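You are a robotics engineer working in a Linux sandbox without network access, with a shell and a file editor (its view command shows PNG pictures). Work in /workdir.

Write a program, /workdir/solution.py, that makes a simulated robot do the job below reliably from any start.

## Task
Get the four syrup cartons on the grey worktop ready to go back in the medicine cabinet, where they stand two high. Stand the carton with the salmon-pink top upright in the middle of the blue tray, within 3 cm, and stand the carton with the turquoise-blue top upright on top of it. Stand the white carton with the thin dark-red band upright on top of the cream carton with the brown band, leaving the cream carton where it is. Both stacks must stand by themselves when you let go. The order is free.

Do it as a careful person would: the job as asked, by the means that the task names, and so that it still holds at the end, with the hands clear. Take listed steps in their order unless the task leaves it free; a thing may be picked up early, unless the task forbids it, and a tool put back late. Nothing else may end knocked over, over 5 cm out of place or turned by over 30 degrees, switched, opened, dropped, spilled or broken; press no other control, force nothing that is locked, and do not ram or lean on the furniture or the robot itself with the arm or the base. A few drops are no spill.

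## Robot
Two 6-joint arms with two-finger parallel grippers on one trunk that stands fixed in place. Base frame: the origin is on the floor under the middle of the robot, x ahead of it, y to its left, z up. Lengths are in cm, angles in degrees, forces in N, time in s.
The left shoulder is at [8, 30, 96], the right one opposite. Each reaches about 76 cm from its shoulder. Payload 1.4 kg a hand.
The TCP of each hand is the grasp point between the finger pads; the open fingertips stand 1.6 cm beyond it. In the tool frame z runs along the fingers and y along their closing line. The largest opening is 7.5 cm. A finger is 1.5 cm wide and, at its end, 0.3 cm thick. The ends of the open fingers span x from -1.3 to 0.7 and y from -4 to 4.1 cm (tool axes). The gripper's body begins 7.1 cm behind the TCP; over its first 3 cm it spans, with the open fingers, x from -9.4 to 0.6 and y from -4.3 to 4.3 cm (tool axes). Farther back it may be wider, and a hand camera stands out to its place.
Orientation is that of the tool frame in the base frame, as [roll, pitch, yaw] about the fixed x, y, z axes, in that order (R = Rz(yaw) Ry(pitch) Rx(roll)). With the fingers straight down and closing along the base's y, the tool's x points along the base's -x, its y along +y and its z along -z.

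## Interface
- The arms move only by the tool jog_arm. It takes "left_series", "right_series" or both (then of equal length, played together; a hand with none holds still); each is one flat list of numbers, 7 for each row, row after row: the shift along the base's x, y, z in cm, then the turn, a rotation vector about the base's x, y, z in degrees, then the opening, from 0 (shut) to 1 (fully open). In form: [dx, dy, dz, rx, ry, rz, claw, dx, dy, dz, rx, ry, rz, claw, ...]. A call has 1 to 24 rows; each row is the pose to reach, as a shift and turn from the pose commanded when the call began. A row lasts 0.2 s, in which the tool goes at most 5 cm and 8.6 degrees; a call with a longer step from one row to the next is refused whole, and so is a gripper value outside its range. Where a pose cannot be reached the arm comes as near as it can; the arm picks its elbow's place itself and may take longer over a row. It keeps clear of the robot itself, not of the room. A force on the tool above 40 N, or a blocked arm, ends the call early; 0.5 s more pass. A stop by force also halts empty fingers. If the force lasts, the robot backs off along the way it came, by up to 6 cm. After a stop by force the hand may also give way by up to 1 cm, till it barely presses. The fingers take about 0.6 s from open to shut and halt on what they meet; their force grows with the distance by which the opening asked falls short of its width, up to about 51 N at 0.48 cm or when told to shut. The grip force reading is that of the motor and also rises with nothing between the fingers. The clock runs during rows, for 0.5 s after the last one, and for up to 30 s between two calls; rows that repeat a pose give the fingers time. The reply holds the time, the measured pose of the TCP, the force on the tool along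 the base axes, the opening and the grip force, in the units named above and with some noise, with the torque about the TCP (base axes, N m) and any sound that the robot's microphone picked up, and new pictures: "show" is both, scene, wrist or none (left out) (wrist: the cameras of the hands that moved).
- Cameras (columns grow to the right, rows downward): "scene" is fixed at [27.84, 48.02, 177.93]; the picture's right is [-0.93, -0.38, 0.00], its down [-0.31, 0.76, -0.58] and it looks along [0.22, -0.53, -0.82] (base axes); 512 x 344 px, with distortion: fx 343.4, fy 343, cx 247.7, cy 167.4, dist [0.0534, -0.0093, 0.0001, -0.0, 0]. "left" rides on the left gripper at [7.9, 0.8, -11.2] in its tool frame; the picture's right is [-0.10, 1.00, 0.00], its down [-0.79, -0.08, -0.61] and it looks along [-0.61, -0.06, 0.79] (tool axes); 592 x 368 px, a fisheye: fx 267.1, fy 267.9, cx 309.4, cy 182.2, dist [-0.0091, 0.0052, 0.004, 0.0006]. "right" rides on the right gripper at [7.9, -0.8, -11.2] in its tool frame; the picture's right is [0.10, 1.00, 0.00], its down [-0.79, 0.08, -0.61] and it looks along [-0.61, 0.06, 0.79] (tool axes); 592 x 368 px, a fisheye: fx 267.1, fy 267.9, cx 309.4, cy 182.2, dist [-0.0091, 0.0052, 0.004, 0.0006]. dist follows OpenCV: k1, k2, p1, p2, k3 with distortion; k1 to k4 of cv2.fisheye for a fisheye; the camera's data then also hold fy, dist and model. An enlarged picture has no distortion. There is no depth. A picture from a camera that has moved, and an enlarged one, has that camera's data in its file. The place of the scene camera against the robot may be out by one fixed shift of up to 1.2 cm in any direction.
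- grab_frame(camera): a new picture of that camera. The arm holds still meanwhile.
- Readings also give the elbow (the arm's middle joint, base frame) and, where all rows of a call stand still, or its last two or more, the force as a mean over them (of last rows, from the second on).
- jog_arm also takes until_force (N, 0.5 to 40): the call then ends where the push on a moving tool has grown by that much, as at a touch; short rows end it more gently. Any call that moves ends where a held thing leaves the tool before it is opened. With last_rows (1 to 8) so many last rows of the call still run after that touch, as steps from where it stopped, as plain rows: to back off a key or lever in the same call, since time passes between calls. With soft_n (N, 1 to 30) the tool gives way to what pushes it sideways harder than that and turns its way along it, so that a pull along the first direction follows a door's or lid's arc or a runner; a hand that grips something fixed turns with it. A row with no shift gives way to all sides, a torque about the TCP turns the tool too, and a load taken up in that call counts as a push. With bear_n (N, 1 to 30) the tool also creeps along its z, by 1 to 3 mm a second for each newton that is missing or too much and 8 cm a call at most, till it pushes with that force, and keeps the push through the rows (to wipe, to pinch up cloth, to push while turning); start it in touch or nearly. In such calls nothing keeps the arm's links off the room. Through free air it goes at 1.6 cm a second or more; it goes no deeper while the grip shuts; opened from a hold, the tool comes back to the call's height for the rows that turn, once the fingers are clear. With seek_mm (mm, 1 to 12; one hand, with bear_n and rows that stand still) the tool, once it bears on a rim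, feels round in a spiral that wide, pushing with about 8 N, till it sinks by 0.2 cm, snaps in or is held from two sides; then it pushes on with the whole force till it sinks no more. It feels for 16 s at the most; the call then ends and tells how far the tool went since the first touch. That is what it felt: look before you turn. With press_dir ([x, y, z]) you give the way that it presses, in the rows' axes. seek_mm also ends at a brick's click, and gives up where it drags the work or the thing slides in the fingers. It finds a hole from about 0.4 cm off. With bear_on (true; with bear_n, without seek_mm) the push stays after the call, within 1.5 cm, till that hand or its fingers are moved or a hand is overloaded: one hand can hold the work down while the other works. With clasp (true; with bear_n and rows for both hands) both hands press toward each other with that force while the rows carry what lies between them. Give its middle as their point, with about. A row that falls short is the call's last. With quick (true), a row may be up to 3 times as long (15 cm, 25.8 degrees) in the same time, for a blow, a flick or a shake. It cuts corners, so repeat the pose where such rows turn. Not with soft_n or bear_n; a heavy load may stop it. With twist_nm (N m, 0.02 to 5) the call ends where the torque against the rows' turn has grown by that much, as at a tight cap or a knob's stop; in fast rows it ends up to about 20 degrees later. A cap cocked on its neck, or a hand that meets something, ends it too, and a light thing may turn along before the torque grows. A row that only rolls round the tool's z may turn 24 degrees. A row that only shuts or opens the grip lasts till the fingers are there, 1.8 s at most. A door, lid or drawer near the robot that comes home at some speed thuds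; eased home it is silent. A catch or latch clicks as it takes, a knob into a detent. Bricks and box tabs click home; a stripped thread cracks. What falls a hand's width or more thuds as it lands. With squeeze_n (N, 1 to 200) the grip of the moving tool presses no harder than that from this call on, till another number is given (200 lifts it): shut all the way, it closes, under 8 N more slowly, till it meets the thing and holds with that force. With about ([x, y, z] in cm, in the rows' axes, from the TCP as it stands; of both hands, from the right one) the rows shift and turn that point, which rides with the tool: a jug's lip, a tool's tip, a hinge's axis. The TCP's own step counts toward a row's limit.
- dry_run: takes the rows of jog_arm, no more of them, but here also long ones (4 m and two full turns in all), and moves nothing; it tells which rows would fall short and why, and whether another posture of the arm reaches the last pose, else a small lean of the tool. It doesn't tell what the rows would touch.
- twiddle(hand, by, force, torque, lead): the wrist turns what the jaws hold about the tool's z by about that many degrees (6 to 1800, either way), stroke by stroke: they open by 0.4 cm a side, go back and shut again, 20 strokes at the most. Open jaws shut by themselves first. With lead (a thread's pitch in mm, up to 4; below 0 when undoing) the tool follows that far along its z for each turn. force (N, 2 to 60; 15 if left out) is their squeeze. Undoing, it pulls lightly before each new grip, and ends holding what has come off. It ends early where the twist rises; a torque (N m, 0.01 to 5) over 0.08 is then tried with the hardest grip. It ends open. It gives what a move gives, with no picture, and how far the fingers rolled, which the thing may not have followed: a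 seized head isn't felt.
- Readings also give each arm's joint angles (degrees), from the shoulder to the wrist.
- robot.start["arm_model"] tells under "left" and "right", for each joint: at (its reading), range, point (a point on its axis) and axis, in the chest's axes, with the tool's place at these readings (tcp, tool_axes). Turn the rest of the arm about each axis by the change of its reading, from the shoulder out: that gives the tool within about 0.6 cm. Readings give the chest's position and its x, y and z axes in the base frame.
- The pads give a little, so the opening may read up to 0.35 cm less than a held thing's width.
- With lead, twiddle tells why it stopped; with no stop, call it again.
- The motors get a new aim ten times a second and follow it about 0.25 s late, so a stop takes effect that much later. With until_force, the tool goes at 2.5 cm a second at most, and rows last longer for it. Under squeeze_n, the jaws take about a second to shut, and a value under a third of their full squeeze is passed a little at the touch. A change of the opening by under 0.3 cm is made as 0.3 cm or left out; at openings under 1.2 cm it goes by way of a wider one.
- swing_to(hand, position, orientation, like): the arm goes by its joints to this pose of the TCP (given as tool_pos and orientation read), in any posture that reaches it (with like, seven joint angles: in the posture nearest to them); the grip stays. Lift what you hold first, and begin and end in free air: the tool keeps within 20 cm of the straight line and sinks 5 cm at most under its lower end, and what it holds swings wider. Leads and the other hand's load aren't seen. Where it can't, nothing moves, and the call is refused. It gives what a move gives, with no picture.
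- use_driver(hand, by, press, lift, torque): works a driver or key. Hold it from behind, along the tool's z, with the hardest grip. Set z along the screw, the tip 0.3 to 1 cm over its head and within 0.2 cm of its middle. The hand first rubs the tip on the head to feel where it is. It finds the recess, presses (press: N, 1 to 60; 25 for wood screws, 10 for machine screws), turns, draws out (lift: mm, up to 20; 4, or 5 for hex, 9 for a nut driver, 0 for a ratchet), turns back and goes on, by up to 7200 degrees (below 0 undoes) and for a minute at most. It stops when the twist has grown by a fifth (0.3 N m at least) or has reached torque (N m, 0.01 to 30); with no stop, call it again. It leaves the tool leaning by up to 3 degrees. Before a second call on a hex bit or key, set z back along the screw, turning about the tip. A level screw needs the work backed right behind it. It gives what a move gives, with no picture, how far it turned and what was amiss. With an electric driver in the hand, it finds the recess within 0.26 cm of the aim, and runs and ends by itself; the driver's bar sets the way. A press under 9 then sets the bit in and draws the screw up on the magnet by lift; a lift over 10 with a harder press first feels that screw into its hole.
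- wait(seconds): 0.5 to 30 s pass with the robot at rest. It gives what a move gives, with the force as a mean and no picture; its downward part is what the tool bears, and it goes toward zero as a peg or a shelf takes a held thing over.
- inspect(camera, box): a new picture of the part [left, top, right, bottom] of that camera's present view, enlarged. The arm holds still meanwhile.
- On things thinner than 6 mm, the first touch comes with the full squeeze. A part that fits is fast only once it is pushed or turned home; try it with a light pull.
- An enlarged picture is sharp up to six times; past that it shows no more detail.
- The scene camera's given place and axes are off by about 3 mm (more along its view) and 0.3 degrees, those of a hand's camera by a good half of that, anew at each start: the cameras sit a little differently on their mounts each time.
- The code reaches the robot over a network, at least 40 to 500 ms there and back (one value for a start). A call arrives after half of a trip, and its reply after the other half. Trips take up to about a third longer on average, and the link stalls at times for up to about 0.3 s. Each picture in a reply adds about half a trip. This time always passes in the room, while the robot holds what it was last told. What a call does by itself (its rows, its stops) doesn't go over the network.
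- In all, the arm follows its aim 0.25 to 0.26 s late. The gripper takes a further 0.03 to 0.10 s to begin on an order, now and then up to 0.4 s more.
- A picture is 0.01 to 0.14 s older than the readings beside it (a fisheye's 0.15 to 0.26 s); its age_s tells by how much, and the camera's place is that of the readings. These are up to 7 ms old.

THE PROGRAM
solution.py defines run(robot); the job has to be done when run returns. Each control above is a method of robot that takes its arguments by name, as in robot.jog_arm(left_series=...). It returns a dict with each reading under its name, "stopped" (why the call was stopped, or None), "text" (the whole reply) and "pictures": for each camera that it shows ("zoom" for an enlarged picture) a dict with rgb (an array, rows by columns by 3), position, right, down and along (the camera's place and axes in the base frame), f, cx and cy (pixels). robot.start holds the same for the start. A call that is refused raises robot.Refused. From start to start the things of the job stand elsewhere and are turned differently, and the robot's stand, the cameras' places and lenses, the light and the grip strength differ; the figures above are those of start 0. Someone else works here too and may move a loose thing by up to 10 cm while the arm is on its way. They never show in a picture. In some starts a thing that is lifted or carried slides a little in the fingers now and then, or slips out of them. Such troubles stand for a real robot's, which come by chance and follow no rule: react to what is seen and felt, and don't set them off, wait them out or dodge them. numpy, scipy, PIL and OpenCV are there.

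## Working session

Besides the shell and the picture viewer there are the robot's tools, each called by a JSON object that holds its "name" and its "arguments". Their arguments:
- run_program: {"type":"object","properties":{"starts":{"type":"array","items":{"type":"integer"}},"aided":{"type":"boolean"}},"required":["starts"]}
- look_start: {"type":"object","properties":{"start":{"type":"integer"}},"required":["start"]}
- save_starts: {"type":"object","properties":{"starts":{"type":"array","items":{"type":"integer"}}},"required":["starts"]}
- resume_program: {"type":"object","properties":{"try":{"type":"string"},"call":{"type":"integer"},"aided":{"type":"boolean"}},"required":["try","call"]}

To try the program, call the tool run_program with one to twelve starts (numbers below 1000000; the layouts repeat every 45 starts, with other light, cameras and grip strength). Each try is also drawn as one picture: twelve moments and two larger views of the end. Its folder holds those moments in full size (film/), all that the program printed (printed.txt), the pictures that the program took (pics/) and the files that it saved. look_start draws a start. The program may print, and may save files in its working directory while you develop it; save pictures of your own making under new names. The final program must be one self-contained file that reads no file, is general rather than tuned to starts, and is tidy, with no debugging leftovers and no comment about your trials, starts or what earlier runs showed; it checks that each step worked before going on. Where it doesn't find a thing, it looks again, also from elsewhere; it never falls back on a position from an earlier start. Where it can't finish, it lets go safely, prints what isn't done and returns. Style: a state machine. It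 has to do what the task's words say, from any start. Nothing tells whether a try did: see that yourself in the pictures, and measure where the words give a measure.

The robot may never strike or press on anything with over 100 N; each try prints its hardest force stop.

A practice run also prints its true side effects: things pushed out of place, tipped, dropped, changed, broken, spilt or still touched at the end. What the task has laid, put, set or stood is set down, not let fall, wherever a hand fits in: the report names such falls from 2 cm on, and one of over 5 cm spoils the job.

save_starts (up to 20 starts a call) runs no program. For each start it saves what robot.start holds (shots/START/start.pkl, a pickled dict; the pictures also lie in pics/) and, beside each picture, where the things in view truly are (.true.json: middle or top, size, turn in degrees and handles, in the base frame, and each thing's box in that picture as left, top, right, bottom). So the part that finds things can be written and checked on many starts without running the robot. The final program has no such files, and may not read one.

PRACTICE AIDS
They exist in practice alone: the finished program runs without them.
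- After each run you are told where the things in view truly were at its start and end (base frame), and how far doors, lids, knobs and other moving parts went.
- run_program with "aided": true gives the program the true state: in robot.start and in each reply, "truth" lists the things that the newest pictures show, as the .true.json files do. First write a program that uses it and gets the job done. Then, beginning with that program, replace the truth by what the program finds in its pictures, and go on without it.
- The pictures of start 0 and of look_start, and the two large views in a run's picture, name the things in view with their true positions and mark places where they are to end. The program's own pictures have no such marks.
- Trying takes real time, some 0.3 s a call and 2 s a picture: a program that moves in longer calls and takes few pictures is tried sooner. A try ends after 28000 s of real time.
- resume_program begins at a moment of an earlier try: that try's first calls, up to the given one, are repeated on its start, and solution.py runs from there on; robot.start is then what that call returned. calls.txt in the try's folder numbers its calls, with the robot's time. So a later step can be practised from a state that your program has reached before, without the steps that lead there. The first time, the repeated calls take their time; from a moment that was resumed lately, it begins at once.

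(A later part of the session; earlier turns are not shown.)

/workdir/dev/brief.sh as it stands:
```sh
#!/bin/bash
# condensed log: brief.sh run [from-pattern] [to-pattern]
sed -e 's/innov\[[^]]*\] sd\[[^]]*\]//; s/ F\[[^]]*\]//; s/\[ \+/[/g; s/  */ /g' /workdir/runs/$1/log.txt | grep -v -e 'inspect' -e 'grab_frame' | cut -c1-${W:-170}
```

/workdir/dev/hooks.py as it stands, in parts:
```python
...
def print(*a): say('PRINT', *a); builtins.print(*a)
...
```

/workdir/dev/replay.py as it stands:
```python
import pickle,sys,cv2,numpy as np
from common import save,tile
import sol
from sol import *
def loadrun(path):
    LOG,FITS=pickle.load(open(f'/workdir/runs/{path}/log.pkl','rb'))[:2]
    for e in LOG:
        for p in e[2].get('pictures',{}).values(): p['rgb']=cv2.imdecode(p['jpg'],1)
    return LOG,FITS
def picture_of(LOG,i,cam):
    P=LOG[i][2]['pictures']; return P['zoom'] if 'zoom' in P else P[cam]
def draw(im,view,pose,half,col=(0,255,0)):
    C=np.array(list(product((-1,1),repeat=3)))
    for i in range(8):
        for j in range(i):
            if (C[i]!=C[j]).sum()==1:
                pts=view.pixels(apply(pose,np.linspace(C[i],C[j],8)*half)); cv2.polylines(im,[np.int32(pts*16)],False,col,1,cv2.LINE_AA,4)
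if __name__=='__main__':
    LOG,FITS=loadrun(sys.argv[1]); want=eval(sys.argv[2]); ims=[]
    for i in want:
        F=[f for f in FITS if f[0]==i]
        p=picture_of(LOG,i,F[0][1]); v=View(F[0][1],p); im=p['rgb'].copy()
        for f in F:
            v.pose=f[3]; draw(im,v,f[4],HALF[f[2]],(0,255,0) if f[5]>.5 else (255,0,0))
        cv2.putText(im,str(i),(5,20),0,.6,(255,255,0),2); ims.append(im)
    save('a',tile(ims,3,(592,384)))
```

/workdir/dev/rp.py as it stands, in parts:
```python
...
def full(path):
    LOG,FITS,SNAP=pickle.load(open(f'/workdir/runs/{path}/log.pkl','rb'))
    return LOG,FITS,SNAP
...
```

View /workdir/runs/011_start12/film.png

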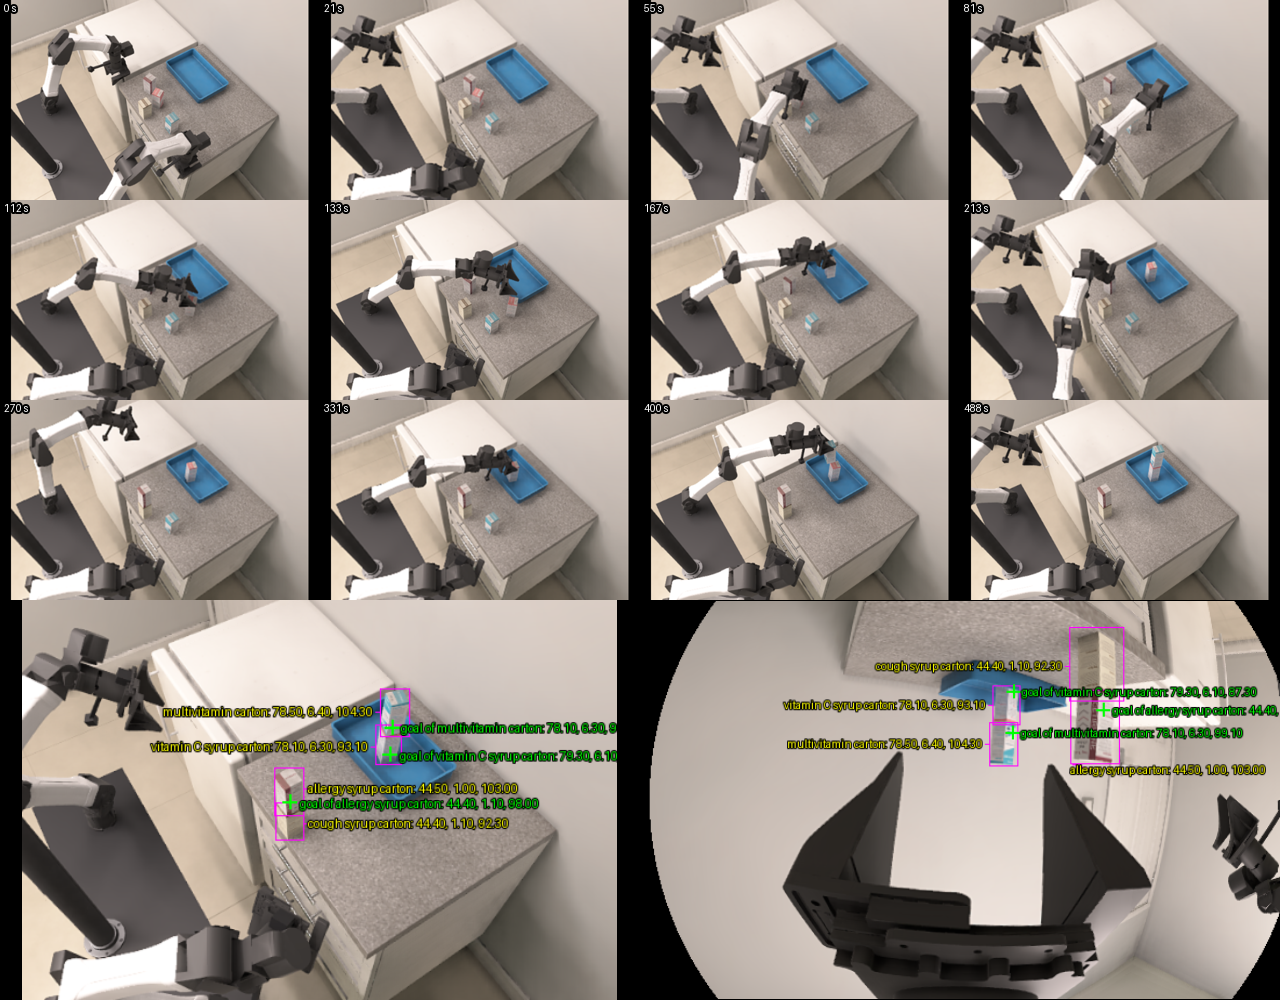

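```bash
cd /workdir; W=170 dev/brief.sh 011_start12 | grep -v -e '^ tray' -e '^ \(scene\|left\|right\) \(cream\|white\|turq\)' | sed -n '/#78 t/,/#125 t/p'
```

```text
 #78 t151.9 l 8r d[0.19 0.13 -3.88] -> [63.56 -10.54 100.01] err[-0.10 -0.08 2.29] 1.3deg sl4.29 o7.49 g0.0 
== grasp pink
 left pink True q0.81/18 T err[-0.27 0.16 -0.00]
 #80 t154.6 l 6r d[0.04 0.10 -2.40] -> [63.64 -10.53 97.87] err[0.04 -0.09 0.26] 0.7deg sl4.57 o7.49 g0.0 
 #81 t158.4 l 4r d[0.00 0.00 0.00] -> [63.69 -10.47 97.84] err[0.05 0.06 -0.03] 0.1deg sl4.57 o4.37 g18.2 
 #82 t160.4 l 6r d[-0.00 0.00 3.50] -> [63.39 -10.39 98.09] err[-0.30 0.08 -3.25] 3.2deg sl4.05 o4.37 g18.3 
 left pink True q0.71/21 grip[0.02 -0.12 4.47] p9.9 tilt3.5 low87.09 T err[-0.31 0.30 0.12] tilt=3
== choose pink
 PLAN pi l c6 p10 s0.1 b1.2 l0 tray[77.00 7.02] | wh r c1 p32 s0.0 b3.5 l0 cream[43.99 1.24] | tu l c12 p11 s1.2 b1.5 l4 pink[76.63 7.14] 1.1s
== carry pink
 route clear 3.0 top 111 0.1s
 #84 t167.3 l 21r d[12.06 17.99 5.30] -> [75.15 7.24 103.93] err[-0.30 -0.36 0.54] 1.2deg sl1.16 o4.37 g18.0 
 left pink True q0.03/1 q0.78/21 grip[0.09 -0.20 5.29] p13.4 tilt2.7 low92.03 T err[-0.25 0.71 -0.27] tilt=4
 scene pink True q0.57/13 grip[0.10 -0.22 5.29] p13.9 tilt3.4 low91.96 T err[-0.21 0.50 -0.32] tilt=4
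 right pink True q0.70/26 grip[0.11 -0.23 5.28] p13.9 tilt3.4 low92.10 T err[-0.26 0.47 -0.18] tilt=4
 scene pink True q0.43/8 q0.43/8 grip[0.11 -0.23 5.28] p13.9 tilt3.4 low92.09 T err[-0.26 0.48 -0.19] tilt=4
== set_down pink
 #89 t172.5 l 7r d[0.85 0.47 -2.32] -> [76.21 7.73 102.11] err[0.21 0.02 0.50] 1.4deg sl0.34 o4.37 g18.5 
 #90 t174.1 l 4r d[0.01 -0.09 -1.00] -> [76.10 7.73 100.31] err[-0.12 0.09 -0.80] 1.4deg sl0.25 o4.37 g18.4 
 #91 t175.7 l 4r d[0.12 -0.10 0.80] -> [76.40 7.72 100.71] err[0.18 0.09 -0.40] 0.6deg sl0.24 o4.37 g18.2 
 #92 t177.1 l 3r d[0.14 -0.14 -0.50] -> [76.44 7.73 100.36] err[-0.10 0.15 0.15] 0.2deg sl0.24 o4.37 g18.3 
 #93 t178.5 l 3r d[0.22 -0.18 -0.50] -> [76.75 7.55 100.93] err[0.09 0.00 1.07] 1.2deg sl0.10 o4.37 g18.1 
 #94 t179.9 l 3r d[-0.17 -0.01 -0.50] -> [76.55 7.55 99.43] err[-0.03 0.01 -1.00] 1.4deg sl0.09 o4.37 g18.1 
 #95 t181.4 l 3r d[0.35 -0.13 -0.50] -> [76.81 7.44 99.87] err[-0.09 0.02 0.94] 0.7deg sl0.08 o4.37 g18.5 
 #96 t182.8 l 3r d[0.10 -0.03 -0.50] -> [77.00 7.42 99.63] err[0.09 0.01 0.26] 0.6deg sl0.04 o4.37 g18.1 
 #97 t184.2 l 3r d[0.03 -0.04 -0.50] -> [77.26 7.30 99.12] err[0.23 -0.08 -0.01] 1.3deg sl0.09 o4.37 g18.6 
 #98 t185.6 l 3r d[-0.14 0.05 -0.50] -> [76.96 7.35 98.99] err[-0.16 0.00 0.37] 0.2deg sl0.13 o4.37 g18.0 
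 #99 t187.1 l 3r d[0.07 0.01 -0.50] -> [77.16 7.32 98.99] err[0.13 -0.04 0.50] 1.1deg sl0.17 o4.37 g18.7 
 #100 t188.5 l 3r d[-0.07 0.03 -0.50] -> [77.14 7.35 98.95] err[0.05 -0.00 0.46] 0.3deg sl0.06 o4.37 g18.4 
 left pink True q0.68/10 grip[0.11 -0.18 5.21] p13.5 tilt0.3 low87.28 T err[0.13 0.18 -0.11]
 scene pink True q0.52/10 grip[0.11 -0.23 5.21] p13.8 tilt0.4 low87.12 T err[-0.02 0.41 -0.26]
== release pink
 #103 t191.5 l 4r d[0.00 0.00 0.00] -> [77.17 7.33 97.71] err[0.03 -0.02 -1.24] 0.8deg sl0.10 o7.45 g0.1 
 left pink True q0.58/8 T err[-0.08 0.43 -0.00]
 #105 t194.9 l 10r d[-3.12 0.93 6.97] -> [74.19 8.25 104.19] err[0.14 -0.01 -0.49] 0.5deg sl1.08 o7.45 g0.1 
 scene pink True q0.60/19 T err[-0.17 0.36 -0.00]
== choose pink
 PLAN wh r c1 p32 s0.0 b3.5 l0 cream[44.04 1.27] | pi l c8 p11 s0.6 b1.5 l0 tray[77.07 7.01] | tu l c12 p11 s1.2 b1.5 l4 pink[76.70 7.13] 1.7s
 route clear 3.3 top 116 0.1s
 #107 t201.3 l 16r d[-17.63 18.29 11.47] -> [56.85 26.53 116.90] err[0.29 -0.01 1.24] 1.5deg sl5.93 o7.45 g0.0 
 #108 t205.3 l 16r d[-29.21 2.92 -4.32] -> [27.44 29.49 112.86] err[-0.20 0.04 0.28] 0.6deg sl17.13 o7.45 g0.1 
== approach white
 route clear 3.7 top 114 0.1s
 #109 t209.4 r 16r d[23.61 14.88 -0.71] -> [50.48 -16.13 111.93] err[-0.28 -0.21 -0.05] 0.7deg sl6.14 o7.45 g0.1 
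 #110 t213.5 r 16r d[1.14 28.49 -8.76] -> [51.81 12.24 103.68] err[0.19 -0.12 0.51] 0.7deg sl1.73 o7.45 g0.0 
 right pink True q0.70/17 T err[-0.19 0.35 -0.00]
 scene pink True q0.59/22 T err[-0.22 0.34 -0.01]
 #114 t217.1 r 4r d[0.00 0.00 0.00] -> [51.80 12.26 103.69] err[-0.01 0.02 0.01] 0.0deg sl1.72 o7.45 g0.1 
 #115 t219.3 r 7r d[0.93 0.46 -2.37] -> [52.65 13.00 101.44] err[-0.08 0.28 0.12] 0.4deg sl1.73 o7.45 g0.1 
 #116 t220.8 r 3r d[0.08 -0.28 -0.13] -> [52.81 12.88 101.15] err[0.08 0.16 -0.16] 0.3deg sl1.79 o7.45 g0.0 
 #117 t223.8 r 11r d[0.94 0.17 -5.83] -> [53.73 13.04 95.66] err[-0.02 -0.01 0.34] 0.3deg sl3.25 o7.45 g0.0 
== grasp white
 #119 t228.0 r 4r d[0.00 0.00 0.00] -> [53.67 12.95 95.37] err[-0.06 -0.09 -0.29] 0.3deg sl3.36 o4.56 g18.9 
 #120 t230.0 r 6r d[-0.02 -0.03 3.50] -> [53.44 12.67 97.79] err[-0.21 -0.25 -1.08] 1.9deg sl2.15 o4.56 g18.9 
 right pink True q0.63/12 T err[-0.22 0.34 -0.01]
== choose white
 PLAN wh r c1 p32 s0.3 b3.5 l0 cream[44.05 1.27] | pi l c8 p11 s0.6 b1.5 l0 tray[77.09 7.01] | tu l c12 p11 s1.2 b1.5 l4 pink[76.72 7.13] 0.2s
== carry white
 route clear 3.5 top 118 0.1s
 #122 t236.0 r 21r d[-9.68 -11.43 13.17] -> [43.94 1.63 110.36] err[0.18 0.39 -0.60] 1.0deg sl5.66 o4.56 g18.3 
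 left pink True q0.63/15 T err[-0.22 0.31 -0.00]
 scene pink True q0.59/22 T err[-0.23 0.32 -0.00]
== set_down white
 #127 t240.9 r 5r d[0.01 -0.37 -1.93] -> [43.97 1.16 108.26] err[0.02 -0.10 -0.17] 0.2deg sl7.44 o4.56 g18.9 
 #128 t242.3 r 3r d[-0.02 0.07 -0.50] -> [43.98 1.20 107.69] err[0.03 -0.03 -0.07] 0.3deg sl7.74 o4.56 g18.4 
 #129 t243.7 r 3r d[-0.03 0.05 -0.50] -> [43.97 1.19 107.29] err[0.02 -0.06 0.10] 0.1deg sl8.13 o4.56 g18.2 
 #130 t245.2 r 3r d[-0.02 0.06 -0.50] -> [43.88 1.26 106.81] err[-0.07 0.01 0.02] 0.2deg sl8.38 o4.56 g18.6 
 #131 t246.6 r 3r d[0.05 0.01 -0.50] -> [43.93 1.25 106.31] err[0.00 -0.02 0.00] 0.1deg sl8.74 o4.56 g18.7 
 #132 t248.0 r 3r d[0.01 0.02 -0.50] -> [44.00 1.33 105.98] err[0.06 0.06 0.17] 0.5deg sl9.07 o4.56 g18.8 
 #133 t249.4 r 3r d[-0.04 -0.04 -0.50] -> [43.90 1.24 106.00] err[-0.06 -0.05 0.52] 1.2deg sl9.48 o4.56 g18.5 
 #134 t250.8 r 3r d[0.03 0.03 -0.50] -> [43.89 1.21 105.96] err[-0.04 -0.06 0.46] 0.7deg sl9.40 o4.56 g18.9 
 #135 t252.3 r 3r d[0.04 0.05 -0.50] -> [43.93 1.22 105.91] err[0.00 -0.04 0.45] 0.7deg sl9.36 o4.56 g18.4 
== release white
 #138 t255.5 r 4r d[0.00 0.00 0.00] -> [43.97 1.29 105.78] err[0.04 0.07 -0.13] 0.1deg sl9.35 o7.49 g0.2 
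 #140 t259.0 r 10r d[-0.04 -0.05 7.00] -> [44.07 1.30 112.61] err[0.14 0.06 -0.17] 0.3deg sl4.80 o7.49 g0.1 
== choose white
 PLAN pi l c8 p11 s0.6 b1.5 l0 tray[77.13 7.02] | tu l c12 p11 s1.2 b1.5 l4 pink[76.76 7.14] 0.2s
 route clear 4.1 top 114 0.1s
 #142 t265.5 r 24r d[-17.11 -31.73 -0.69] -> [27.15 -30.60 112.13] err[0.19 -0.17 0.21] 1.1deg sl17.28 o7.49 g0.0 
== approach pink
 route clear 4.1 top 116 0.1s
 #143 t269.6 l 16r d[29.54 -1.42 2.03] -> [56.35 28.08 114.75] err[-0.54 0.01 0.01] 1.0deg sl6.91 o7.45 g0.0 
 #144 t273.7 l 16r d[18.27 -20.07 -10.96] -> [74.89 8.40 104.26] err[0.27 0.39 0.47] 0.7deg sl1.49 o7.45 g0.1 
 left pink True q0.88/10 T err[-0.22 0.33 -0.00]
 scene pink True q0.63/19 T err[-0.22 0.32 -0.00]
 scene pink True q0.59/16 T err[-0.22 0.33 -0.00]
 #148 t277.2 l 4r d[0.00 0.00 0.00] -> [74.89 8.37 104.27] err[0.00 -0.03 0.01] 0.1deg sl1.48 o7.45 g0.0 
 #149 t279.4 l 7r d[0.31 -0.74 -2.49] -> [75.24 7.53 102.23] err[0.04 -0.10 0.45] 0.5deg sl1.60 o7.45 g0.1 
 #150 t280.8 l 3r d[-0.04 0.11 -0.45] -> [75.27 7.52 101.90] err[0.07 -0.12 0.12] 0.4deg sl1.63 o7.45 g0.0 
 #151 t283.2 l 8r d[0.73 -0.13 -4.11] -> [76.08 7.30 97.95] err[0.08 -0.09 0.16] 0.2deg sl1.70 o7.45 g0.2 
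== grasp pink
 left pink True q0.68/10 T err[-0.23 0.33 -0.00]
 #153 t287.4 l 4r d[0.00 0.00 0.00] -> [76.12 7.38 97.41] err[0.04 0.08 -0.54] 0.4deg sl1.73 o4.37 g18.8 
 #154 t289.4 l 6r d[-0.79 0.24 3.49] -> [75.33 7.60 97.70] err[0.00 -0.02 -3.20] 2.8deg sl1.77 o4.37 g18.0 
 left pink True q0.57/10 grip[0.10 0.42 3.76] p11.0 tilt3.3 low87.59 T err[-0.32 0.32 0.22] tilt=3
== choose pink
 PLAN pi l c6 p11 s0.4 b1.9 l0 tray[77.13 7.02] | tu l c12 p11 s1.2 b1.5 l4 pink[76.76 7.14] 0.1s
== carry pink
 route clear 0.8 top 106 0.1s
 #156 t293.5 l 9r d[-0.21 0.20 4.66] -> [74.71 7.83 106.50] err[-0.41 0.03 4.14] 3.3deg sl1.53 o1.68 g0.0 stopped in row 7 (left hand): the held thing left the tool; the 
TROUBLE the left arm stopped: stopped in row 7 (left hand): the held thing left the tool; the commanded pose is now the measured one
PRINT Setback: the left arm stopped: stopped in row 7 (left hand): the held thing left the tool; the commanded pose is now the measured one
== recover pink
 #157 t295.5 l 4r d[0.00 0.00 0.00] -> [74.73 7.88 106.42] err[0.02 0.05 -0.08] 0.1deg sl1.53 o7.49 g0.0 
== survey pink
 identify scene pink at[73.68 5.86 92.70] tilt0 True q0.07/3 q0.62/20 q0.08/2 q0.08/2 T err[-0.20 0.33 -0.00]
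 right pink True q0.53/15 T err[-0.24 0.34 -0.01]
== choose pink
 PLAN pi l c10 p11 s0.6 b1.5 l0 tray[77.14 7.03] | tu l c12 p11 s1.2 b1.5 l4 pink[76.76 7.15] 0.2s
== approach pink
 route clear 4.1 top 106 0.1s
 #162 t300.8 l 4r d[-0.21 -0.22 -2.62] -> [74.31 7.39 104.83] err[-0.21 -0.27 1.03] 1.2deg sl1.70 o7.49 g0.1 
 left pink True q0.93/7 T err[-0.20 0.41 -0.01]
 scene pink True q0.61/16 T err[-0.19 0.38 -0.01]
 scene pink True q0.53/12 T err[-0.19 0.39 -0.01]
 #166 t304.3 l 4r d[0.00 0.00 0.00] -> [74.32 7.42 104.80] err[0.01 0.03 -0.03] 0.0deg sl1.71 o7.49 g0.0 
 #167 t306.5 l 7r d[0.41 0.46 -3.02] -> [74.74 7.93 101.59] err[0.01 0.05 -0.19] 0.7deg sl1.97 o7.49 g0.1 
 #168 t308.9 l 8r d[-0.03 -0.05 -3.80] -> [74.83 7.92 98.22] err[0.12 0.04 0.43] 0.1deg sl2.94 o7.49 g0.0 
== grasp pink
 left pink True q0.71/11 T err[-0.19 0.39 -0.01]
 #170 t313.3 l 4r d[0.00 0.00 0.00] -> [74.80 7.96 97.78] err[-0.03 0.04 -0.44] 0.1deg sl3.07 o4.37 g18.0 
 #171 t315.4 l 6r d[0.02 -0.01 3.50] -> [74.50 8.04 98.98] err[-0.32 0.09 -2.30] 3.1deg sl2.32 o4.37 g18.6 
 left pink True q0.58/11 grip[0.07 0.60 4.18] p11.2 tilt2.7 low88.49 T err[-0.15 0.30 0.21] tilt=3
== choose pink
 PLAN pi l c5 p11 s0.6 b1.5 l0 tray[77.14 7.03] | tu l c15 p11 s0.0 b1.5 l8 pink[76.39 7.27] 0.1s
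== carry pink
 route clear 1.1 top 107 0.1s
 #173 t318.9 l 9r d[0.44 0.06 3.76] -> [75.03 8.60 102.96] err[0.09 0.50 0.22] 0.5deg sl1.60 o4.37 g17.8 
 left pink True q0.67/20 grip[0.11 0.53 4.23] p10.4 tilt1.3 low92.50 T err[-0.32 0.04 0.06] tilt=1
 scene pink True q0.63/14 grip[0.10 0.49 4.22] p10.8 tilt0.8 low92.61 T err[-0.28 0.14 0.16] tilt=1
 right pink True q0.67/23 grip[0.09 0.47 4.23] p10.8 tilt0.9 low92.55 T err[-0.31 0.26 0.10] tilt=1
 scene pink True q0.50/10 grip[0.08 0.47 4.23] p10.8 tilt0.9 low92.54 T err[-0.29 0.36 0.09] tilt=1
== set_down pink
 #178 t323.5 l 6r d[1.10 -1.06 -2.68] -> [76.18 7.46 100.23] err[0.05 -0.08 -0.05] 0.3deg sl1.10 o4.37 g18.4 
 #179 t324.9 l 3r d[0.12 0.01 -0.50] -> [76.36 7.37 100.24] err[0.06 -0.10 0.51] 0.6deg sl1.08 o4.37 g18.1 
 #180 t326.4 l 3r d[-0.01 0.08 -0.50] -> [76.25 7.39 98.91] err[-0.10 -0.06 -0.83] 0.6deg sl1.27 o4.37 g18.0 
 #181 t327.8 l 3r d[0.42 -0.05 -0.50] -> [76.70 7.30 98.87] err[0.03 -0.04 0.46] 0.4deg sl1.01 o4.37 g17.6 
 #182 t329.2 l 3r d[0.12 0.01 -0.50] -> [76.71 7.32 98.19] err[-0.11 0.01 -0.18] 0.1deg sl1.10 o4.37 g17.9 
 #183 t330.6 l 3r d[0.26 -0.04 -0.50] -> [77.02 7.23 97.95] err[0.05 -0.05 0.26] 0.4deg sl0.91 o4.37 g18.1 
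 #184 t332.1 l 3r d[0.04 0.02 -0.50] -> [77.11 7.18 97.90] err[0.05 -0.07 0.45] 0.2deg sl0.79 o4.37 g17.7 
 #185 t333.5 l 3r d[-0.02 0.05 -0.50] -> [77.32 7.17 97.94] err[0.23 -0.06 0.54] 1.4deg sl0.86 o4.37 g18.2 
 #186 t334.9 l 3r d[-0.17 0.06 -0.50] -> [77.37 7.22 97.94] err[0.22 -0.01 0.50] 1.6deg sl0.93 o4.37 g18.2 
 left pink True q0.66/8 grip[0.10 0.49 4.23] p10.7 tilt2.0 low87.49 T err[-0.29 0.52 0.07] tilt=2
 scene pink True q0.55/13 grip[0.10 0.50 4.23] p10.9 tilt2.2 low87.45 T err[-0.29 0.40 0.03] tilt=2
== release pink
 #189 t338.3 l 4r d[0.00 0.00 0.00] -> [77.29 7.27 97.74] err[-0.08 0.05 -0.20] 0.4deg sl0.98 o7.45 g0.0 
 left pink True q0.36/4 q0.36/4 T err[-0.00 1.14 0.00]
 #191 t341.9 l 10r d[-2.69 0.82 6.97] -> [74.86 7.96 103.60] err[0.26 -0.13 -1.11] 0.9deg sl1.71 o7.45 g0.0 
 scene pink True q0.08/3 q0.67/23 T err[-0.09 0.75 -0.00]
== choose pink
 PLAN tu l c16 p11 s0.6 b1.5 l8 pink[77.26 7.29] 0.0s
== approach turquoise
 route clear 3.5 top 123 0.1s
 #193 t347.5 l 19r d[-16.89 -8.30 16.08] -> [57.59 0.08 121.33] err[-0.38 0.42 1.65] 0.8deg sl1.17 o7.45 g0.1 
 #194 t352.1 l 19r d[-6.85 -12.63 -18.70] -> [50.61 -13.03 102.64] err[-0.13 -0.48 0.01] 1.0deg sl5.83 o7.45 g0.0 
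 left pink True q0.69/18 T err[-0.09 0.74 -0.00]
 scene pink True q0.62/23 T err[-0.10 0.64 -0.01]
 #198 t355.8 l 4r d[0.00 0.00 0.00] -> [50.62 -13.01 102.60] err[0.01 0.02 -0.04] 0.0deg sl5.84 o7.45 g0.0 
 #199 t357.6 l 5r d[0.10 0.32 -1.82] -> [50.74 -12.69 100.13] err[0.02 0.00 -0.65] 0.7deg sl7.03 o7.45 g0.0 
 #200 t359.2 l 4r d[-0.01 -0.01 0.65] -> [50.75 -12.67 100.17] err[0.02 0.03 -0.61] 0.8deg sl7.01 o7.45 g0.1 
 #201 t360.8 l 4r d[-0.02 -0.03 0.61] -> [50.73 -12.65 100.24] err[0.00 0.05 -0.54] 0.7deg sl6.97 o7.45 g0.1 
 #202 t362.4 l 4r d[-0.00 -0.05 0.54] -> [50.73 -12.65 100.65] err[0.00 0.05 -0.13] 0.2deg sl6.97 o7.45 g0.1 
 #203 t364.9 l 8r d[-0.00 -0.04 -3.86] -> [50.68 -12.73 98.97] err[-0.05 -0.04 2.18] 2.0deg sl7.99 o7.45 g0.1 
== grasp turquoise
 left pink True q0.73/18 T err[-0.10 0.63 -0.01]
 #205 t367.6 l 6r d[-0.05 -0.05 -2.18] -> [50.69 -12.82 96.79] err[0.06 -0.04 -0.00] 0.4deg sl8.12 o7.45 g0.1 
 #206 t371.2 l 4r d[0.00 0.00 0.00] -> [50.64 -12.80 96.38] err[-0.05 0.02 -0.41] 0.5deg sl8.09 o4.49 g16.9 
 #207 t373.2 l 6r d[0.00 -0.00 3.49] -> [50.47 -12.53 96.71] err[-0.17 0.27 -3.16] 3.5deg sl7.44 o4.49 g16.8 
 left pink True q0.70/18 T err[-0.09 0.62 -0.01]
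== choose turquoise
 PLAN tu l c11 p11 s0.6 b1.9 l8 pink[77.27 7.16] 0.0s
== carry turquoise
 route clear 3.2 top 124 0.1s
 #209 t378.9 l 20r d[1.31 5.32 20.98] -> [51.89 -7.61 118.90] err[0.11 -0.40 1.21] 0.9deg sl0.07 o4.49 g16.6 
 #210 t383.7 l 20r d[21.69 16.22 -4.99] -> [73.62 8.86 113.85] err[0.04 0.25 -0.06] 2.3deg sl0.67 o4.49 g16.1 
 scene pink True q0.63/25 T err[-0.12 0.57 -0.01]
 right pink True q0.81/31 T err[-0.13 0.57 -0.01]
 scene pink True q0.64/23 T err[-0.15 0.55 -0.01]
== set_down turquoise
 #215 t388.5 l 6r d[1.44 -0.66 -1.98] -> [75.22 8.37 111.85] err[0.16 0.17 -0.02] 0.7deg sl0.32 o4.49 g16.9 
 #216 t389.9 l 3r d[0.11 -0.19 -0.50] -> [75.40 8.21 111.42] err[0.07 0.03 0.07] 0.2deg sl0.17 o4.49 g16.4 
 #217 t391.4 l 3r d[0.16 -0.13 -0.50] -> [75.51 8.12 110.91] err[-0.05 0.04 -0.01] 0.1deg sl0.22 o4.49 g16.4 
 #218 t392.8 l 3r d[0.29 -0.13 -0.50] -> [75.74 8.04 110.58] err[-0.06 0.05 0.17] 0.2deg sl0.20 o4.49 g16.6 
 #219 t394.2 l 3r d[0.27 -0.12 -0.50] -> [76.00 7.87 109.98] err[-0.01 -0.05 -0.10] 0.1deg sl0.15 o4.49 g16.5 
 #220 t395.6 l 3r d[0.31 -0.07 -0.50] -> [76.31 7.74 109.54] err[-0.00 -0.06 0.06] 0.2deg sl0.04 o4.49 g16.4 
 #221 t397.0 l 3r d[0.13 0.01 -0.50] -> [76.53 7.70 107.81] err[0.09 -0.05 -1.23] 1.7deg sl-0.00 o4.49 g17.1 
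TROUBLE the carton didn't touch down where it should
PRINT Setback: the carton didn't touch down where it should
== recover turquoise
 #222 t399.7 l 9r d[-3.50 1.08 5.95] -> [73.48 8.59 113.40] err[0.45 -0.19 -0.36] 0.1deg sl0.65 o4.49 g16.5 
== survey turquoise
 right pink True q0.54/18 T err[-0.15 0.54 -0.01]
== choose turquoise
 PLAN tu l c13 p12 s0.6 b1.1 l0 None[60.00 8.00] | tu l c14 p11 s0.6 b1.5 l8 pink[77.20 7.09] 0.1s
== carry turquoise
 route clear 3.7 top 115 0.1s
 #226 t404.8 l 12r d[-13.88 -0.25 -10.98] -> [59.10 8.58 102.85] err[-0.50 0.24 0.43] 0.7deg sl15.48 o4.49 g16.4 
 left pink True q0.83/9 T err[-0.16 0.53 -0.01]
 right pink True q0.82/30 T err[-0.17 0.52 -0.01]
 scene pink True q0.64/24 T err[-0.17 0.51 -0.01]
== set_down turquoise
 #231 t409.6 l 6r d[0.54 -0.59 -2.90] -> [59.26 8.10 101.45] err[-0.38 0.11 1.50] 1.4deg sl16.28 o4.49 g16.8 
 #232 t411.6 l 6r d[0.38 -0.11 -1.99] -> [59.54 7.93 99.25] err[-0.10 -0.06 -0.21] 0.3deg sl16.34 o4.49 g16.5 
 #233 t413.1 l 3r d[0.06 0.05 -0.50] -> [59.79 7.92 98.93] err[0.19 -0.06 0.18] 0.3deg sl16.32 o4.49 g17.1 
 #234 t414.5 l 3r d[-0.11 0.06 -0.50] -> [59.61 7.99 98.44] err[-0.07 0.01 0.01] 0.2deg sl16.67 o4.49 g16.7 
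 #235 t415.9 l 3r d[0.02 0.01 -0.50] -> [59.61 7.95 97.84] err[-0.02 -0.05 -0.10] 0.5deg sl16.68 o4.49 g16.8 
 #236 t417.4 l 3r d[0.01 0.04 -0.50] -> [59.71 7.94 97.47] err[0.09 -0.05 0.13] 0.4deg sl16.83 o4.49 g16.2 
 #237 t418.8 l 3r d[-0.06 0.05 -0.50] -> [59.72 7.95 97.37] err[0.07 -0.04 0.40] 0.6deg sl16.98 o4.49 g16.5 
 #238 t420.2 l 3r d[-0.06 0.04 -0.50] -> [59.74 7.91 97.35] err[0.08 -0.08 0.48] 0.9deg sl17.06 o4.49 g16.3 
 #239 t421.6 l 3r d[-0.08 0.07 -0.50] -> [59.75 7.91 97.34] err[0.09 -0.07 0.49] 0.9deg sl17.09 o4.49 g16.9 
 left pink True q0.70/9 T err[-0.16 0.52 -0.01]
== release turquoise
 #242 t424.6 l 4r d[0.00 0.00 0.00] -> [59.77 7.96 97.33] err[0.02 0.05 -0.01] 0.1deg sl17.10 o7.49 g0.0 
 left pink True q0.72/10 T err[-0.16 0.51 -0.01]
 #244 t427.8 l 9r d[-0.00 0.00 6.97] -> [59.78 7.93 102.54] err[0.01 -0.03 -1.76] 1.0deg sl14.98 o7.49 g0.1 
== choose turquoise
 PLAN tu l c14 p11 s0.6 b1.5 l8 pink[77.19 7.05] 0.0s
== approach turquoise
 route clear 3.6 top 102 0.1s
 #246 t429.9 l 3r d[0.14 -0.17 0.40] -> [59.95 7.79 103.13] err[0.03 0.03 0.19] 0.4deg sl14.70 o7.49 g0.1 
 left pink True q0.70/11 T err[-0.16 0.51 -0.01]
 scene pink True q0.64/24 T err[-0.17 0.50 -0.01]
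 #250 t433.4 l 4r d[0.00 0.00 0.00] -> [59.96 7.84 103.17] err[0.01 0.05 0.04] 0.1deg sl14.71 o7.49 g0.1 
 #251 t435.4 l 6r d[-0.05 -0.15 -2.16] -> [59.97 7.67 102.99] err[0.06 -0.02 1.98] 1.7deg sl15.22 o7.49 g0.0 
 #252 t437.5 l 6r d[-0.07 0.03 -1.98] -> [59.91 7.69 101.08] err[0.01 -0.01 0.07] 0.2deg sl15.57 o7.49 g0.1 
 #253 t439.9 l 8r d[-0.01 0.01 -4.05] -> [59.93 7.72 96.89] err[0.03 0.02 -0.14] 0.2deg sl16.85 o7.49 g0.1 
== grasp turquoise
 left pink True q0.71/10 T err[-0.17 0.50 -0.01]
 #255 t444.1 l 4r d[0.00 0.00 0.00] -> [59.92 7.72 96.85] err[-0.01 0.00 -0.04] 0.2deg sl16.84 o4.49 g16.8 
 #256 t446.1 l 6r d[-0.00 0.00 3.48] -> [59.44 7.87 97.17] err[-0.48 0.15 -3.16] 3.6deg sl16.25 o4.49 g17.0 
 left pink True q0.68/12 T err[-0.17 0.50 -0.01]
== choose turquoise
 PLAN tu l c11 p11 s0.6 b1.6 l8 pink[77.18 7.04] 0.0s
== carry turquoise
 route clear 3.9 top 115 0.1s
 #258 t450.4 l 14r d[14.19 0.48 16.81] -> [74.03 7.81 113.84] err[0.40 -0.54 -0.14] 0.9deg sl0.18 o4.49 g16.1 
 scene pink True q0.59/24 T err[-0.17 0.49 -0.01]
 right pink True q0.80/31 T err[-0.17 0.48 -0.01]
 scene pink True q0.63/23 T err[-0.17 0.48 -0.01]
== set_down turquoise
 #263 t455.1 l 6r d[1.19 0.34 -2.29] -> [75.31 8.18 111.40] err[0.09 0.03 -0.15] 0.3deg sl0.44 o4.49 g16.8 
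 #264 t456.5 l 3r d[0.19 -0.11 -0.50] -> [75.56 8.13 110.48] err[0.06 0.06 -0.42] 0.2deg sl0.57 o4.49 g16.8 
 #265 t458.1 l 3r d[0.38 -0.18 -0.50] -> [75.83 8.10 111.53] err[-0.11 0.15 1.55] 1.7deg sl0.37 o4.49 g16.3 
 #266 t459.5 l 3r d[-0.22 -0.04 -0.50] -> [75.83 8.06 109.04] err[0.22 -0.00 -1.99] 1.7deg sl0.61 o4.49 g16.6 
 #267 t460.9 l 3r d[0.53 -0.24 -0.50] -> [76.02 7.89 110.62] err[-0.34 0.07 2.08] 1.9deg sl0.47 o4.49 g16.1 
 #268 t462.4 l 3r d[-0.00 -0.00 -0.50] -> [76.02 7.91 110.27] err[0.00 0.02 0.15] 0.1deg sl0.38 o4.49 g16.4 
 #269 t463.8 l 3r d[0.13 -0.06 -0.50] -> [76.16 7.89 109.18] err[0.01 0.04 -0.59] 0.5deg sl0.44 o4.49 g16.3 
 #270 t465.2 l 3r d[0.30 -0.13 -0.50] -> [76.40 7.79 109.43] err[-0.06 0.03 0.75] 0.6deg sl0.30 o4.49 g16.2 
 #271 t466.6 l 3r d[0.13 -0.06 -0.50] -> [76.59 7.69 109.09] err[0.06 -0.04 0.16] 0.5deg sl0.25 o4.49 g16.3 
 #272 t468.0 l 3r d[-0.00 0.01 -0.50] -> [76.70 7.73 109.13] err[0.11 0.03 0.54] 1.3deg sl0.34 o4.49 g16.4 
 #273 t469.5 l 3r d[-0.08 -0.02 -0.50] -> [76.53 7.68 109.02] err[-0.09 -0.03 0.39] 0.2deg sl0.32 o4.49 g16.2 
 #274 t470.9 l 3r d[0.04 0.02 -0.50] -> [76.58 7.70 109.00] err[0.01 0.00 0.48] 0.7deg sl0.34 o4.49 g16.7 
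 scene pink True q0.64/19 T err[-0.18 0.48 -0.01] tilt=1
== release turquoise
 #277 t473.9 l 4r d[0.00 0.00 0.00] -> [76.63 7.70 108.80] err[0.05 0.00 -0.20] 0.3deg sl0.29 o7.49 g0.0 
 #279 t477.4 l 11r d[-4.09 1.22 6.97] -> [72.89 8.85 114.73] err[0.35 -0.07 -1.04] 0.5deg sl1.31 o7.49 g0.0 
 scene pink True q0.64/19 T err[-0.19 0.48 -0.01]
== choose turquoise
== verify turquoise
 route clear 4.6 top 118 0.1s
 #281 t482.0 l 15r d[-17.99 19.16 4.29] -> [54.88 28.03 119.67] err[-0.02 0.02 0.65] 0.6deg sl6.46 o7.49 g0.1 
 #282 t485.8 l 15r d[-27.39 1.42 -7.03] -> [27.31 29.64 113.04] err[-0.18 0.19 0.40] 0.9deg sl16.96 o7.49 g0.0 
 scene pink True q0.61/16 T err[-0.19 0.48 -0.01]
 scene pink True q0.65/19 T err[-0.19 0.48 -0.01]
PRINT Both stacks stand.
END cpu 48 calls 286 {'tray': array([79.20, 6.35, 89.50]), 'turquoise': array([78.25, 6.82, 104.30]), 'white': array([44.20, 1.28, 103.06]), 'cream': array([44.09, 1.35, 
```

```bash
cd /workdir; W=170 dev/brief.sh 011_start12 | grep -e '==' -e PLAN -e TROUBLE | sed -n '22,100p' | cut -c1-150; grep -n "let fall\|fall" runs/011_start12/printed.txt | head; ls runs/011_start12
```

```text
== choose pink
 PLAN pi l c8 p11 s0.0 b1.5 l0 tray[76.96 7.01] | wh r c1 p32 s0.0 b3.5 l0 cream[44.00 1.22] | tu l c12 p11 s1.2 b1.5 l4 pink[76.59 7.13] 1.6s
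== approach pink
== grasp pink
== choose pink
 PLAN pi l c6 p10 s0.1 b1.2 l0 tray[77.00 7.02] | wh r c1 p32 s0.0 b3.5 l0 cream[43.99 1.24] | tu l c12 p11 s1.2 b1.5 l4 pink[76.63 7.14] 1.1s
== carry pink
== set_down pink
== release pink
== choose pink
 PLAN wh r c1 p32 s0.0 b3.5 l0 cream[44.04 1.27] | pi l c8 p11 s0.6 b1.5 l0 tray[77.07 7.01] | tu l c12 p11 s1.2 b1.5 l4 pink[76.70 7.13] 1.7s
== approach white
== grasp white
== choose white
 PLAN wh r c1 p32 s0.3 b3.5 l0 cream[44.05 1.27] | pi l c8 p11 s0.6 b1.5 l0 tray[77.09 7.01] | tu l c12 p11 s1.2 b1.5 l4 pink[76.72 7.13] 0.2s
== carry white
== set_down white
== release white
== choose white
 PLAN pi l c8 p11 s0.6 b1.5 l0 tray[77.13 7.02] | tu l c12 p11 s1.2 b1.5 l4 pink[76.76 7.14] 0.2s
== approach pink
== grasp pink
== choose pink
 PLAN pi l c6 p11 s0.4 b1.9 l0 tray[77.13 7.02] | tu l c12 p11 s1.2 b1.5 l4 pink[76.76 7.14] 0.1s
== carry pink
TROUBLE the left arm stopped: stopped in row 7 (left hand): the held thing left the tool; the commanded pose is now the measured one
== recover pink
== survey pink
== choose pink
 PLAN pi l c10 p11 s0.6 b1.5 l0 tray[77.14 7.03] | tu l c12 p11 s1.2 b1.5 l4 pink[76.76 7.15] 0.2s
== approach pink
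== grasp pink
== choose pink
 PLAN pi l c5 p11 s0.6 b1.5 l0 tray[77.14 7.03] | tu l c15 p11 s0.0 b1.5 l8 pink[76.39 7.27] 0.1s
== carry pink
== set_down pink
== release pink
== choose pink
 PLAN tu l c16 p11 s0.6 b1.5 l8 pink[77.26 7.29] 0.0s
== approach turquoise
== grasp turquoise
== choose turquoise
 PLAN tu l c11 p11 s0.6 b1.9 l8 pink[77.27 7.16] 0.0s
== carry turquoise
== set_down turquoise
TROUBLE the carton didn't touch down where it should
== recover turquoise
== survey turquoise
== choose turquoise
 PLAN tu l c13 p12 s0.6 b1.1 l0 None[60.00 8.00] | tu l c14 p11 s0.6 b1.5 l8 pink[77.20 7.09] 0.1s
== carry turquoise
== set_down turquoise
== release turquoise
== choose turquoise
 PLAN tu l c14 p11 s0.6 b1.5 l8 pink[77.19 7.05] 0.0s
== approach turquoise
== grasp turquoise
== choose turquoise
 PLAN tu l c11 p11 s0.6 b1.6 l8 pink[77.18 7.04] 0.0s
== carry turquoise
== set_down turquoise
== release turquoise
== choose turquoise
== verify turquoise
calls.txt
film
film.png
log.pkl
log.txt
pics
printed.txt
solution.py
```

```bash
cd /workdir/dev; cat lag.py; python - <<'E'
from rp import *
LOG,FITS,SNAP=full('011_start12')
for i in (61,63,156,221,265):
    n,k,r=LOG[i]; print(i,n); print(r['text'][:900] if i in (63,) else [l for l in r['text'].split('\n') if not l.startswith(('left_', 'right_', 't:', 'chest', 'truth'))])
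print(np.reshape(LOG[63][1]['left_series'],(-1,7))[:8]); print(np.reshape(LOG[156][1]['left_series'],(-1,7))[:8])
print(LOG[0][2].keys())
for t in LOG[0][2]['truth'][:2]: print(t)
E
```

```text
import pickle,sys,numpy as np
from sol import *
np.set_printoptions(precision=2,suppress=True,linewidth=220,floatmode='fixed')
def R(r,h): return frame(r[h+'_tool_pos'],Rotation.from_euler('xyz',r[h+'_orientation'],degrees=True).as_matrix())
def series(path,h):
    L=pickle.load(open(f'/workdir/runs/{path}/log.pkl','rb'))[0]
    cmd=frame([40,30*SIDES[h],89.0])@tool_axes(90,0); out=[]
    cmd[:3,3]=R(L[0][2],h)[:3,3]+[.2,0,.4]
    for i,(n,k,r) in enumerate(L):
        if n=='jog_arm' and h+'_series' in k:
            rows=np.reshape(k[h+'_series'],(-1,7)); path_=moved(cmd,rows[:,:6]); c0=inverse(h,cmd)[0]; cmd=path_[-1]
            c,sl=inverse(h,cmd); q=inverse(h,R(r,h))[0]
            out.append((i,c0,inverse(h,path_)[0],q,sl,r[h+'_opening'],cmd,R(r,h),r))
    return out
if __name__=='__main__':
    prev=None
    for i,c0,cs,q,sl,o,cmd,rd,r in series(sys.argv[1],sys.argv[2]):
        print(f'{i:3d} dc',cs[-1]-c0,'lag',cs[-1]-q,f'sl{sl:.1f} o{o:.1f}',offset(rd,cmd)[:3])
61 jog_arm
["left joints allow a turn about the tool's z of: [110.0, -110.0]"]
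63 jog_arm
t: 130.8
left_tool_pos: [64.41, -8.49, 108.12]
left_orientation: [-166.2, 79.6, 147.7]
left_ft_force: [6.1, -3.7, 2.7]
left_torque: [0.04, 0.06, 0.05]
left_opening: 2.3
left_gripper_force: 0.1
left_joint angles: [29.5, 52.1, 0.0, 41.3, 7.2, 73.5, -0.5]
left_elbow: [25.89, 18.69, 112.21]
right_tool_pos: [27.15, -30.8, 112.69]
right_orientation: [-175.1, 57.4, -149.4]
right_ft_force: [-0.5, -0.3, -0.1]
right_torque: [-0.01, 0.01, 0.02]
right_opening: 7.45
right_gripper_force: 0.0
right_joint angles: [-27.7, -38.3, 0.0, 108.5, 66.0, 48.0, -38.1]
right_elbow: [-6.69, -23.31, 116.7]
left joints allow a turn about the tool's z of: [110.0, -110.0]
chest position: [0.0, -0.01, 96.0]
chest axes: [[1.0, 0.0, 0.0], [0.0, 1.0, 0.0], [0.0, 0.0, 1.0]]
stopped in row 7 (left hand): the held thing left the tool; the commanded pose is now the measured one
156 jog_arm
["left joints allow a turn about the tool's z of: [120.0, -110.0]", 'stopped in row 7 (left hand): the held thing left the tool; the commanded pose is now the measured one']
221 jog_arm
["left joints allow a turn about the tool's z of: [120.0, -110.0]"]
265 jog_arm
["left joints allow a turn about the tool's z of: [120.0, -110.0]"]
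[[-0.00  0.00  0.30  0.00  0.00 -0.00  0.00]
 [-0.00  0.00  1.19  0.00  0.00 -0.00  0.00]
 [-0.00  0.00  2.64  0.00  0.00 -0.00  0.00]
 [-0.01  0.00  4.62  0.00  0.00 -0.00  0.00]
 [-0.01  0.01  7.08  0.00  0.00 -0.00  0.00]
 [ 0.81  1.23  8.37 -0.16 -0.20  1.99  0.00]
 [ 2.09  3.28  8.98 -0.43 -0.54  5.26  0.00]
 [ 3.37  5.55  9.64 -0.73 -0.91  8.77  0.00]]
[[-0.13  0.04  0.73 -0.00  0.00 -0.00  0.00]
 [-0.61  0.18  2.74 -0.00  0.00 -0.00  0.00]
 [-1.61  0.48  5.56 -0.00  0.00 -0.00  0.00]
 [-2.30  0.73  8.19 -0.42 -0.92  0.08  0.00]
 [-1.16  0.48  7.30 -1.34 -2.95  0.23  0.00]
 [-0.45  0.27  5.36 -1.34 -2.95  0.23  0.00]
 [-0.21  0.20  4.66 -1.34 -2.95  0.23  0.00]
 [-0.21  0.20  4.66 -1.34 -2.95  0.23  0.00]]
dict_keys(['stopped', 'text', 't', 'left_tool_pos', 'left_orientation', 'left_ft_force', 'left_torque', 'left_opening', 'left_gripper_force', 'left_joint angles', 'left_elbow', 'right_tool_pos', 'right_orientation', 'right_ft_force', 'right_torque', 'right_opening', 'right_gripper_force', 'right_joint angles', 'right_elbow', 'chest position', 'chest axes', 'truth', 'pictures', 'arm_model'])
{'name': 'vitamin C syrup carton', 'centre': [52.6, 2.4, 92.7], 'size': [4.4, 4.4, 11.4], 'yaw': 30.0, 'tilt': 0, 'foot_top_z': [87.0, 98.4]}
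{'name': 'blue stock tray', 'top': [79.6, 6.1, 87.3], 'size': [17.0, 28.0], 'yaw': -180.0}
```

```bash
cd /workdir; sed -n '152,158p' runs/011_start12/calls.txt | cut -c1-150; cat > solution.py <<'E'
import numpy as np
def show(robot, tag):
    r = robot.grab_frame(camera='scene')
    t = [t for t in r['truth'] if t['name'].startswith('vitamin')][0]
    print(tag, r['t'], r['left_tool_pos'], r['left_opening'], r['left_gripper_force'], t['centre'], t.get('tilt'))
def run(robot):
    show(robot, 'begin')
    for k in range(8):
        r = robot.jog_arm(left_series=[-.15,.04,.5,0,0,0,0,-.3,.08,1,0,0,0,0])
        show(robot, str(r['stopped']))
        if r['stopped']: break
E
```

```text
152 283.6 s grab_frame
153 287.4 s jog_arm
154 289.4 s jog_arm
155 289.8 s grab_frame
156 293.5 s jog_arm
157 295.5 s jog_arm
158 295.8 s grab_frame
```

{"name": "resume_program", "arguments": {"try": "011_start12", "call": 155, "aided": true}}

```text
start 12: the program crashed; ended at 291 s after 1 calls; force stops 0; side effects: vitc is still touched; picture: runs/012_start12/film.png
truly, at the start (base frame, cm): vitamin C syrup carton middle [52.6, 2.4, 92.7], turned 30.0 degrees; blue stock tray top [79.6, 6.1, 87.3], turned -180.0 degrees; multivitamin carton middle [50.6, -12.7, 92.5], turned -89.0 degrees; allergy syrup carton middle [54.3, 12.5, 92.3], turned 15.0 degrees; cough syrup carton middle [44.4, 1.1, 92.3], turned 90.0 degrees; top supply chest drawer middle [64.2, -5.0, 74.4], slid to 0.0 (shut 0.0, open 44.5); second supply chest drawer middle [64.2, -5.0, 60.9], slid to 0.0 (shut 0.0, open 44.5)
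truly, at the end (base frame, cm): vitamin C syrup carton middle [75.5, 7.2, 93.2], turned 72.0 degrees; blue stock tray top [79.6, 6.1, 87.3], turned -180.0 degrees; multivitamin carton middle [50.6, -12.7, 92.5], turned -89.0 degrees; allergy syrup carton middle [44.5, 1.0, 103.0], turned 0.0 degrees; cough syrup carton middle [44.4, 1.1, 92.3], turned 90.0 degrees; blue stock tray middle [79.6, 6.1, 89.5], turned -180.0 degrees; top supply chest drawer middle [64.2, -5.0, 74.4], slid to 0.0 (shut 0.0, open 44.5); second supply chest drawer middle [64.2, -5.0, 60.9], slid to 0.0 (shut 0.0, open 44.5)
truly, parts that move: top supply chest drawer slides from 0 (shut) to 445 (open) mm: 0 at the start, 0 to 0 on the way, 0 at the end; second supply chest drawer slides from 0 (shut) to 445 (open) mm: 0 at the start, 0 to 0 on the way, 0 at the end
Traceback (most recent call last):
  File "solution.py", line 7, in run
    show(robot, 'begin')
    ~~~~^^^^^^^^^^^^^^^^
  File "solution.py", line 5, in show
    print(tag, r['t'], r['left_tool_pos'], r['left_opening'], r['left_gripper_force'], t['centre'], t.get('tilt'))
               ~^^^^^
KeyError: 't'
```

```bash
cd /workdir; cat > solution.py <<'E'
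import numpy as np
def show(robot, r, tag):
    g = robot.grab_frame(camera='scene')
    t = [t for t in g['truth'] if t['name'].startswith('vitamin')][0]
    print(tag, r.get('t'), r.get('left_tool_pos'), r.get('left_opening'), r.get('left_gripper_force'), t['centre'], t.get('tilt'))
def run(robot):
    for k in range(9):
        r = robot.jog_arm(left_series=[-.15,.04,.5,0,0,0,0,-.3,.08,1,0,0,0,0])
        show(robot, r, str(r['stopped']))
        if r['stopped']: break
E
```

```text
(no output)
```

{"name": "resume_program", "arguments": {"try": "011_start12", "call": 155, "aided": true}}

```text
start 12: the program ran to its end; ended at 302 s after 14 calls; force stops 0; side effects: vitamin C syrup carton was let fall 3 cm into its place; picture: runs/013_start12/film.png
truly, at the start (base frame, cm): vitamin C syrup carton middle [52.6, 2.4, 92.7], turned 30.0 degrees; blue stock tray top [79.6, 6.1, 87.3], turned -180.0 degrees; multivitamin carton middle [50.6, -12.7, 92.5], turned -89.0 degrees; allergy syrup carton middle [54.3, 12.5, 92.3], turned 15.0 degrees; cough syrup carton middle [44.4, 1.1, 92.3], turned 90.0 degrees; top supply chest drawer middle [64.2, -5.0, 74.4], slid to 0.0 (shut 0.0, open 44.5); second supply chest drawer middle [64.2, -5.0, 60.9], slid to 0.0 (shut 0.0, open 44.5)
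truly, at the end (base frame, cm): vitamin C syrup carton middle [74.4, 7.3, 93.1], turned 72.0 degrees; blue stock tray top [79.6, 6.1, 87.3], turned -180.0 degrees; multivitamin carton middle [50.6, -12.7, 92.5], turned -89.0 degrees; allergy syrup carton middle [44.5, 1.0, 103.0], turned 0.0 degrees; cough syrup carton middle [44.4, 1.1, 92.3], turned 90.0 degrees; blue stock tray middle [79.6, 6.1, 89.5], turned -180.0 degrees; top supply chest drawer middle [64.2, -5.0, 74.4], slid to 0.0 (shut 0.0, open 44.5)
truly, parts that move: top supply chest drawer slides from 0 (shut) to 445 (open) mm: 0 at the start, 0 to 0 on the way, 0 at the end; second supply chest drawer slides from 0 (shut) to 445 (open) mm: 0 at the start, 0 to 0 on the way, 0 at the end
None 291.2 [74.91, 7.71, 98.3] 4.37 18.0 [75.0, 7.3, 93.8] 4
None 292.9 [74.58, 7.86, 98.85] 4.37 17.9 [74.6, 7.5, 94.3] 5
None 294.6 [74.34, 7.9, 100.18] 4.37 17.6 [74.4, 7.5, 95.7] 4
None 296.3 [74.03, 8.02, 100.46] 4.37 18.1 [74.0, 7.6, 96.0] 5
None 298.0 [73.71, 8.12, 101.61] 4.37 17.4 [73.7, 7.7, 97.1] 5
None 299.7 [73.48, 8.16, 103.63] 4.06 0.0 [74.5, 7.3, 93.1] 0
stopped in row 1 (left hand): the held thing left the tool; the commanded pose is now the measured one 301.3 [73.57, 8.05, 104.66] 1.99 0.0 [74.4, 7.3, 93.1] 0
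```

```bash
cd /workdir; sed -i 's/^def run(robot):/def run(robot):\n    show(robot, robot.jog_arm(left_series=[0]*28, squeeze_n=200), "squeeze")/' solution.py; cat solution.py | tail -7
```

```text
    print(tag, r.get('t'), r.get('left_tool_pos'), r.get('left_opening'), r.get('left_gripper_force'), t['centre'], t.get('tilt'))
def run(robot):
    show(robot, robot.jog_arm(left_series=[0]*28, squeeze_n=200), "squeeze")
    for k in range(9):
        r = robot.jog_arm(left_series=[-.15,.04,.5,0,0,0,0,-.3,.08,1,0,0,0,0])
        show(robot, r, str(r['stopped']))
        if r['stopped']: break
```

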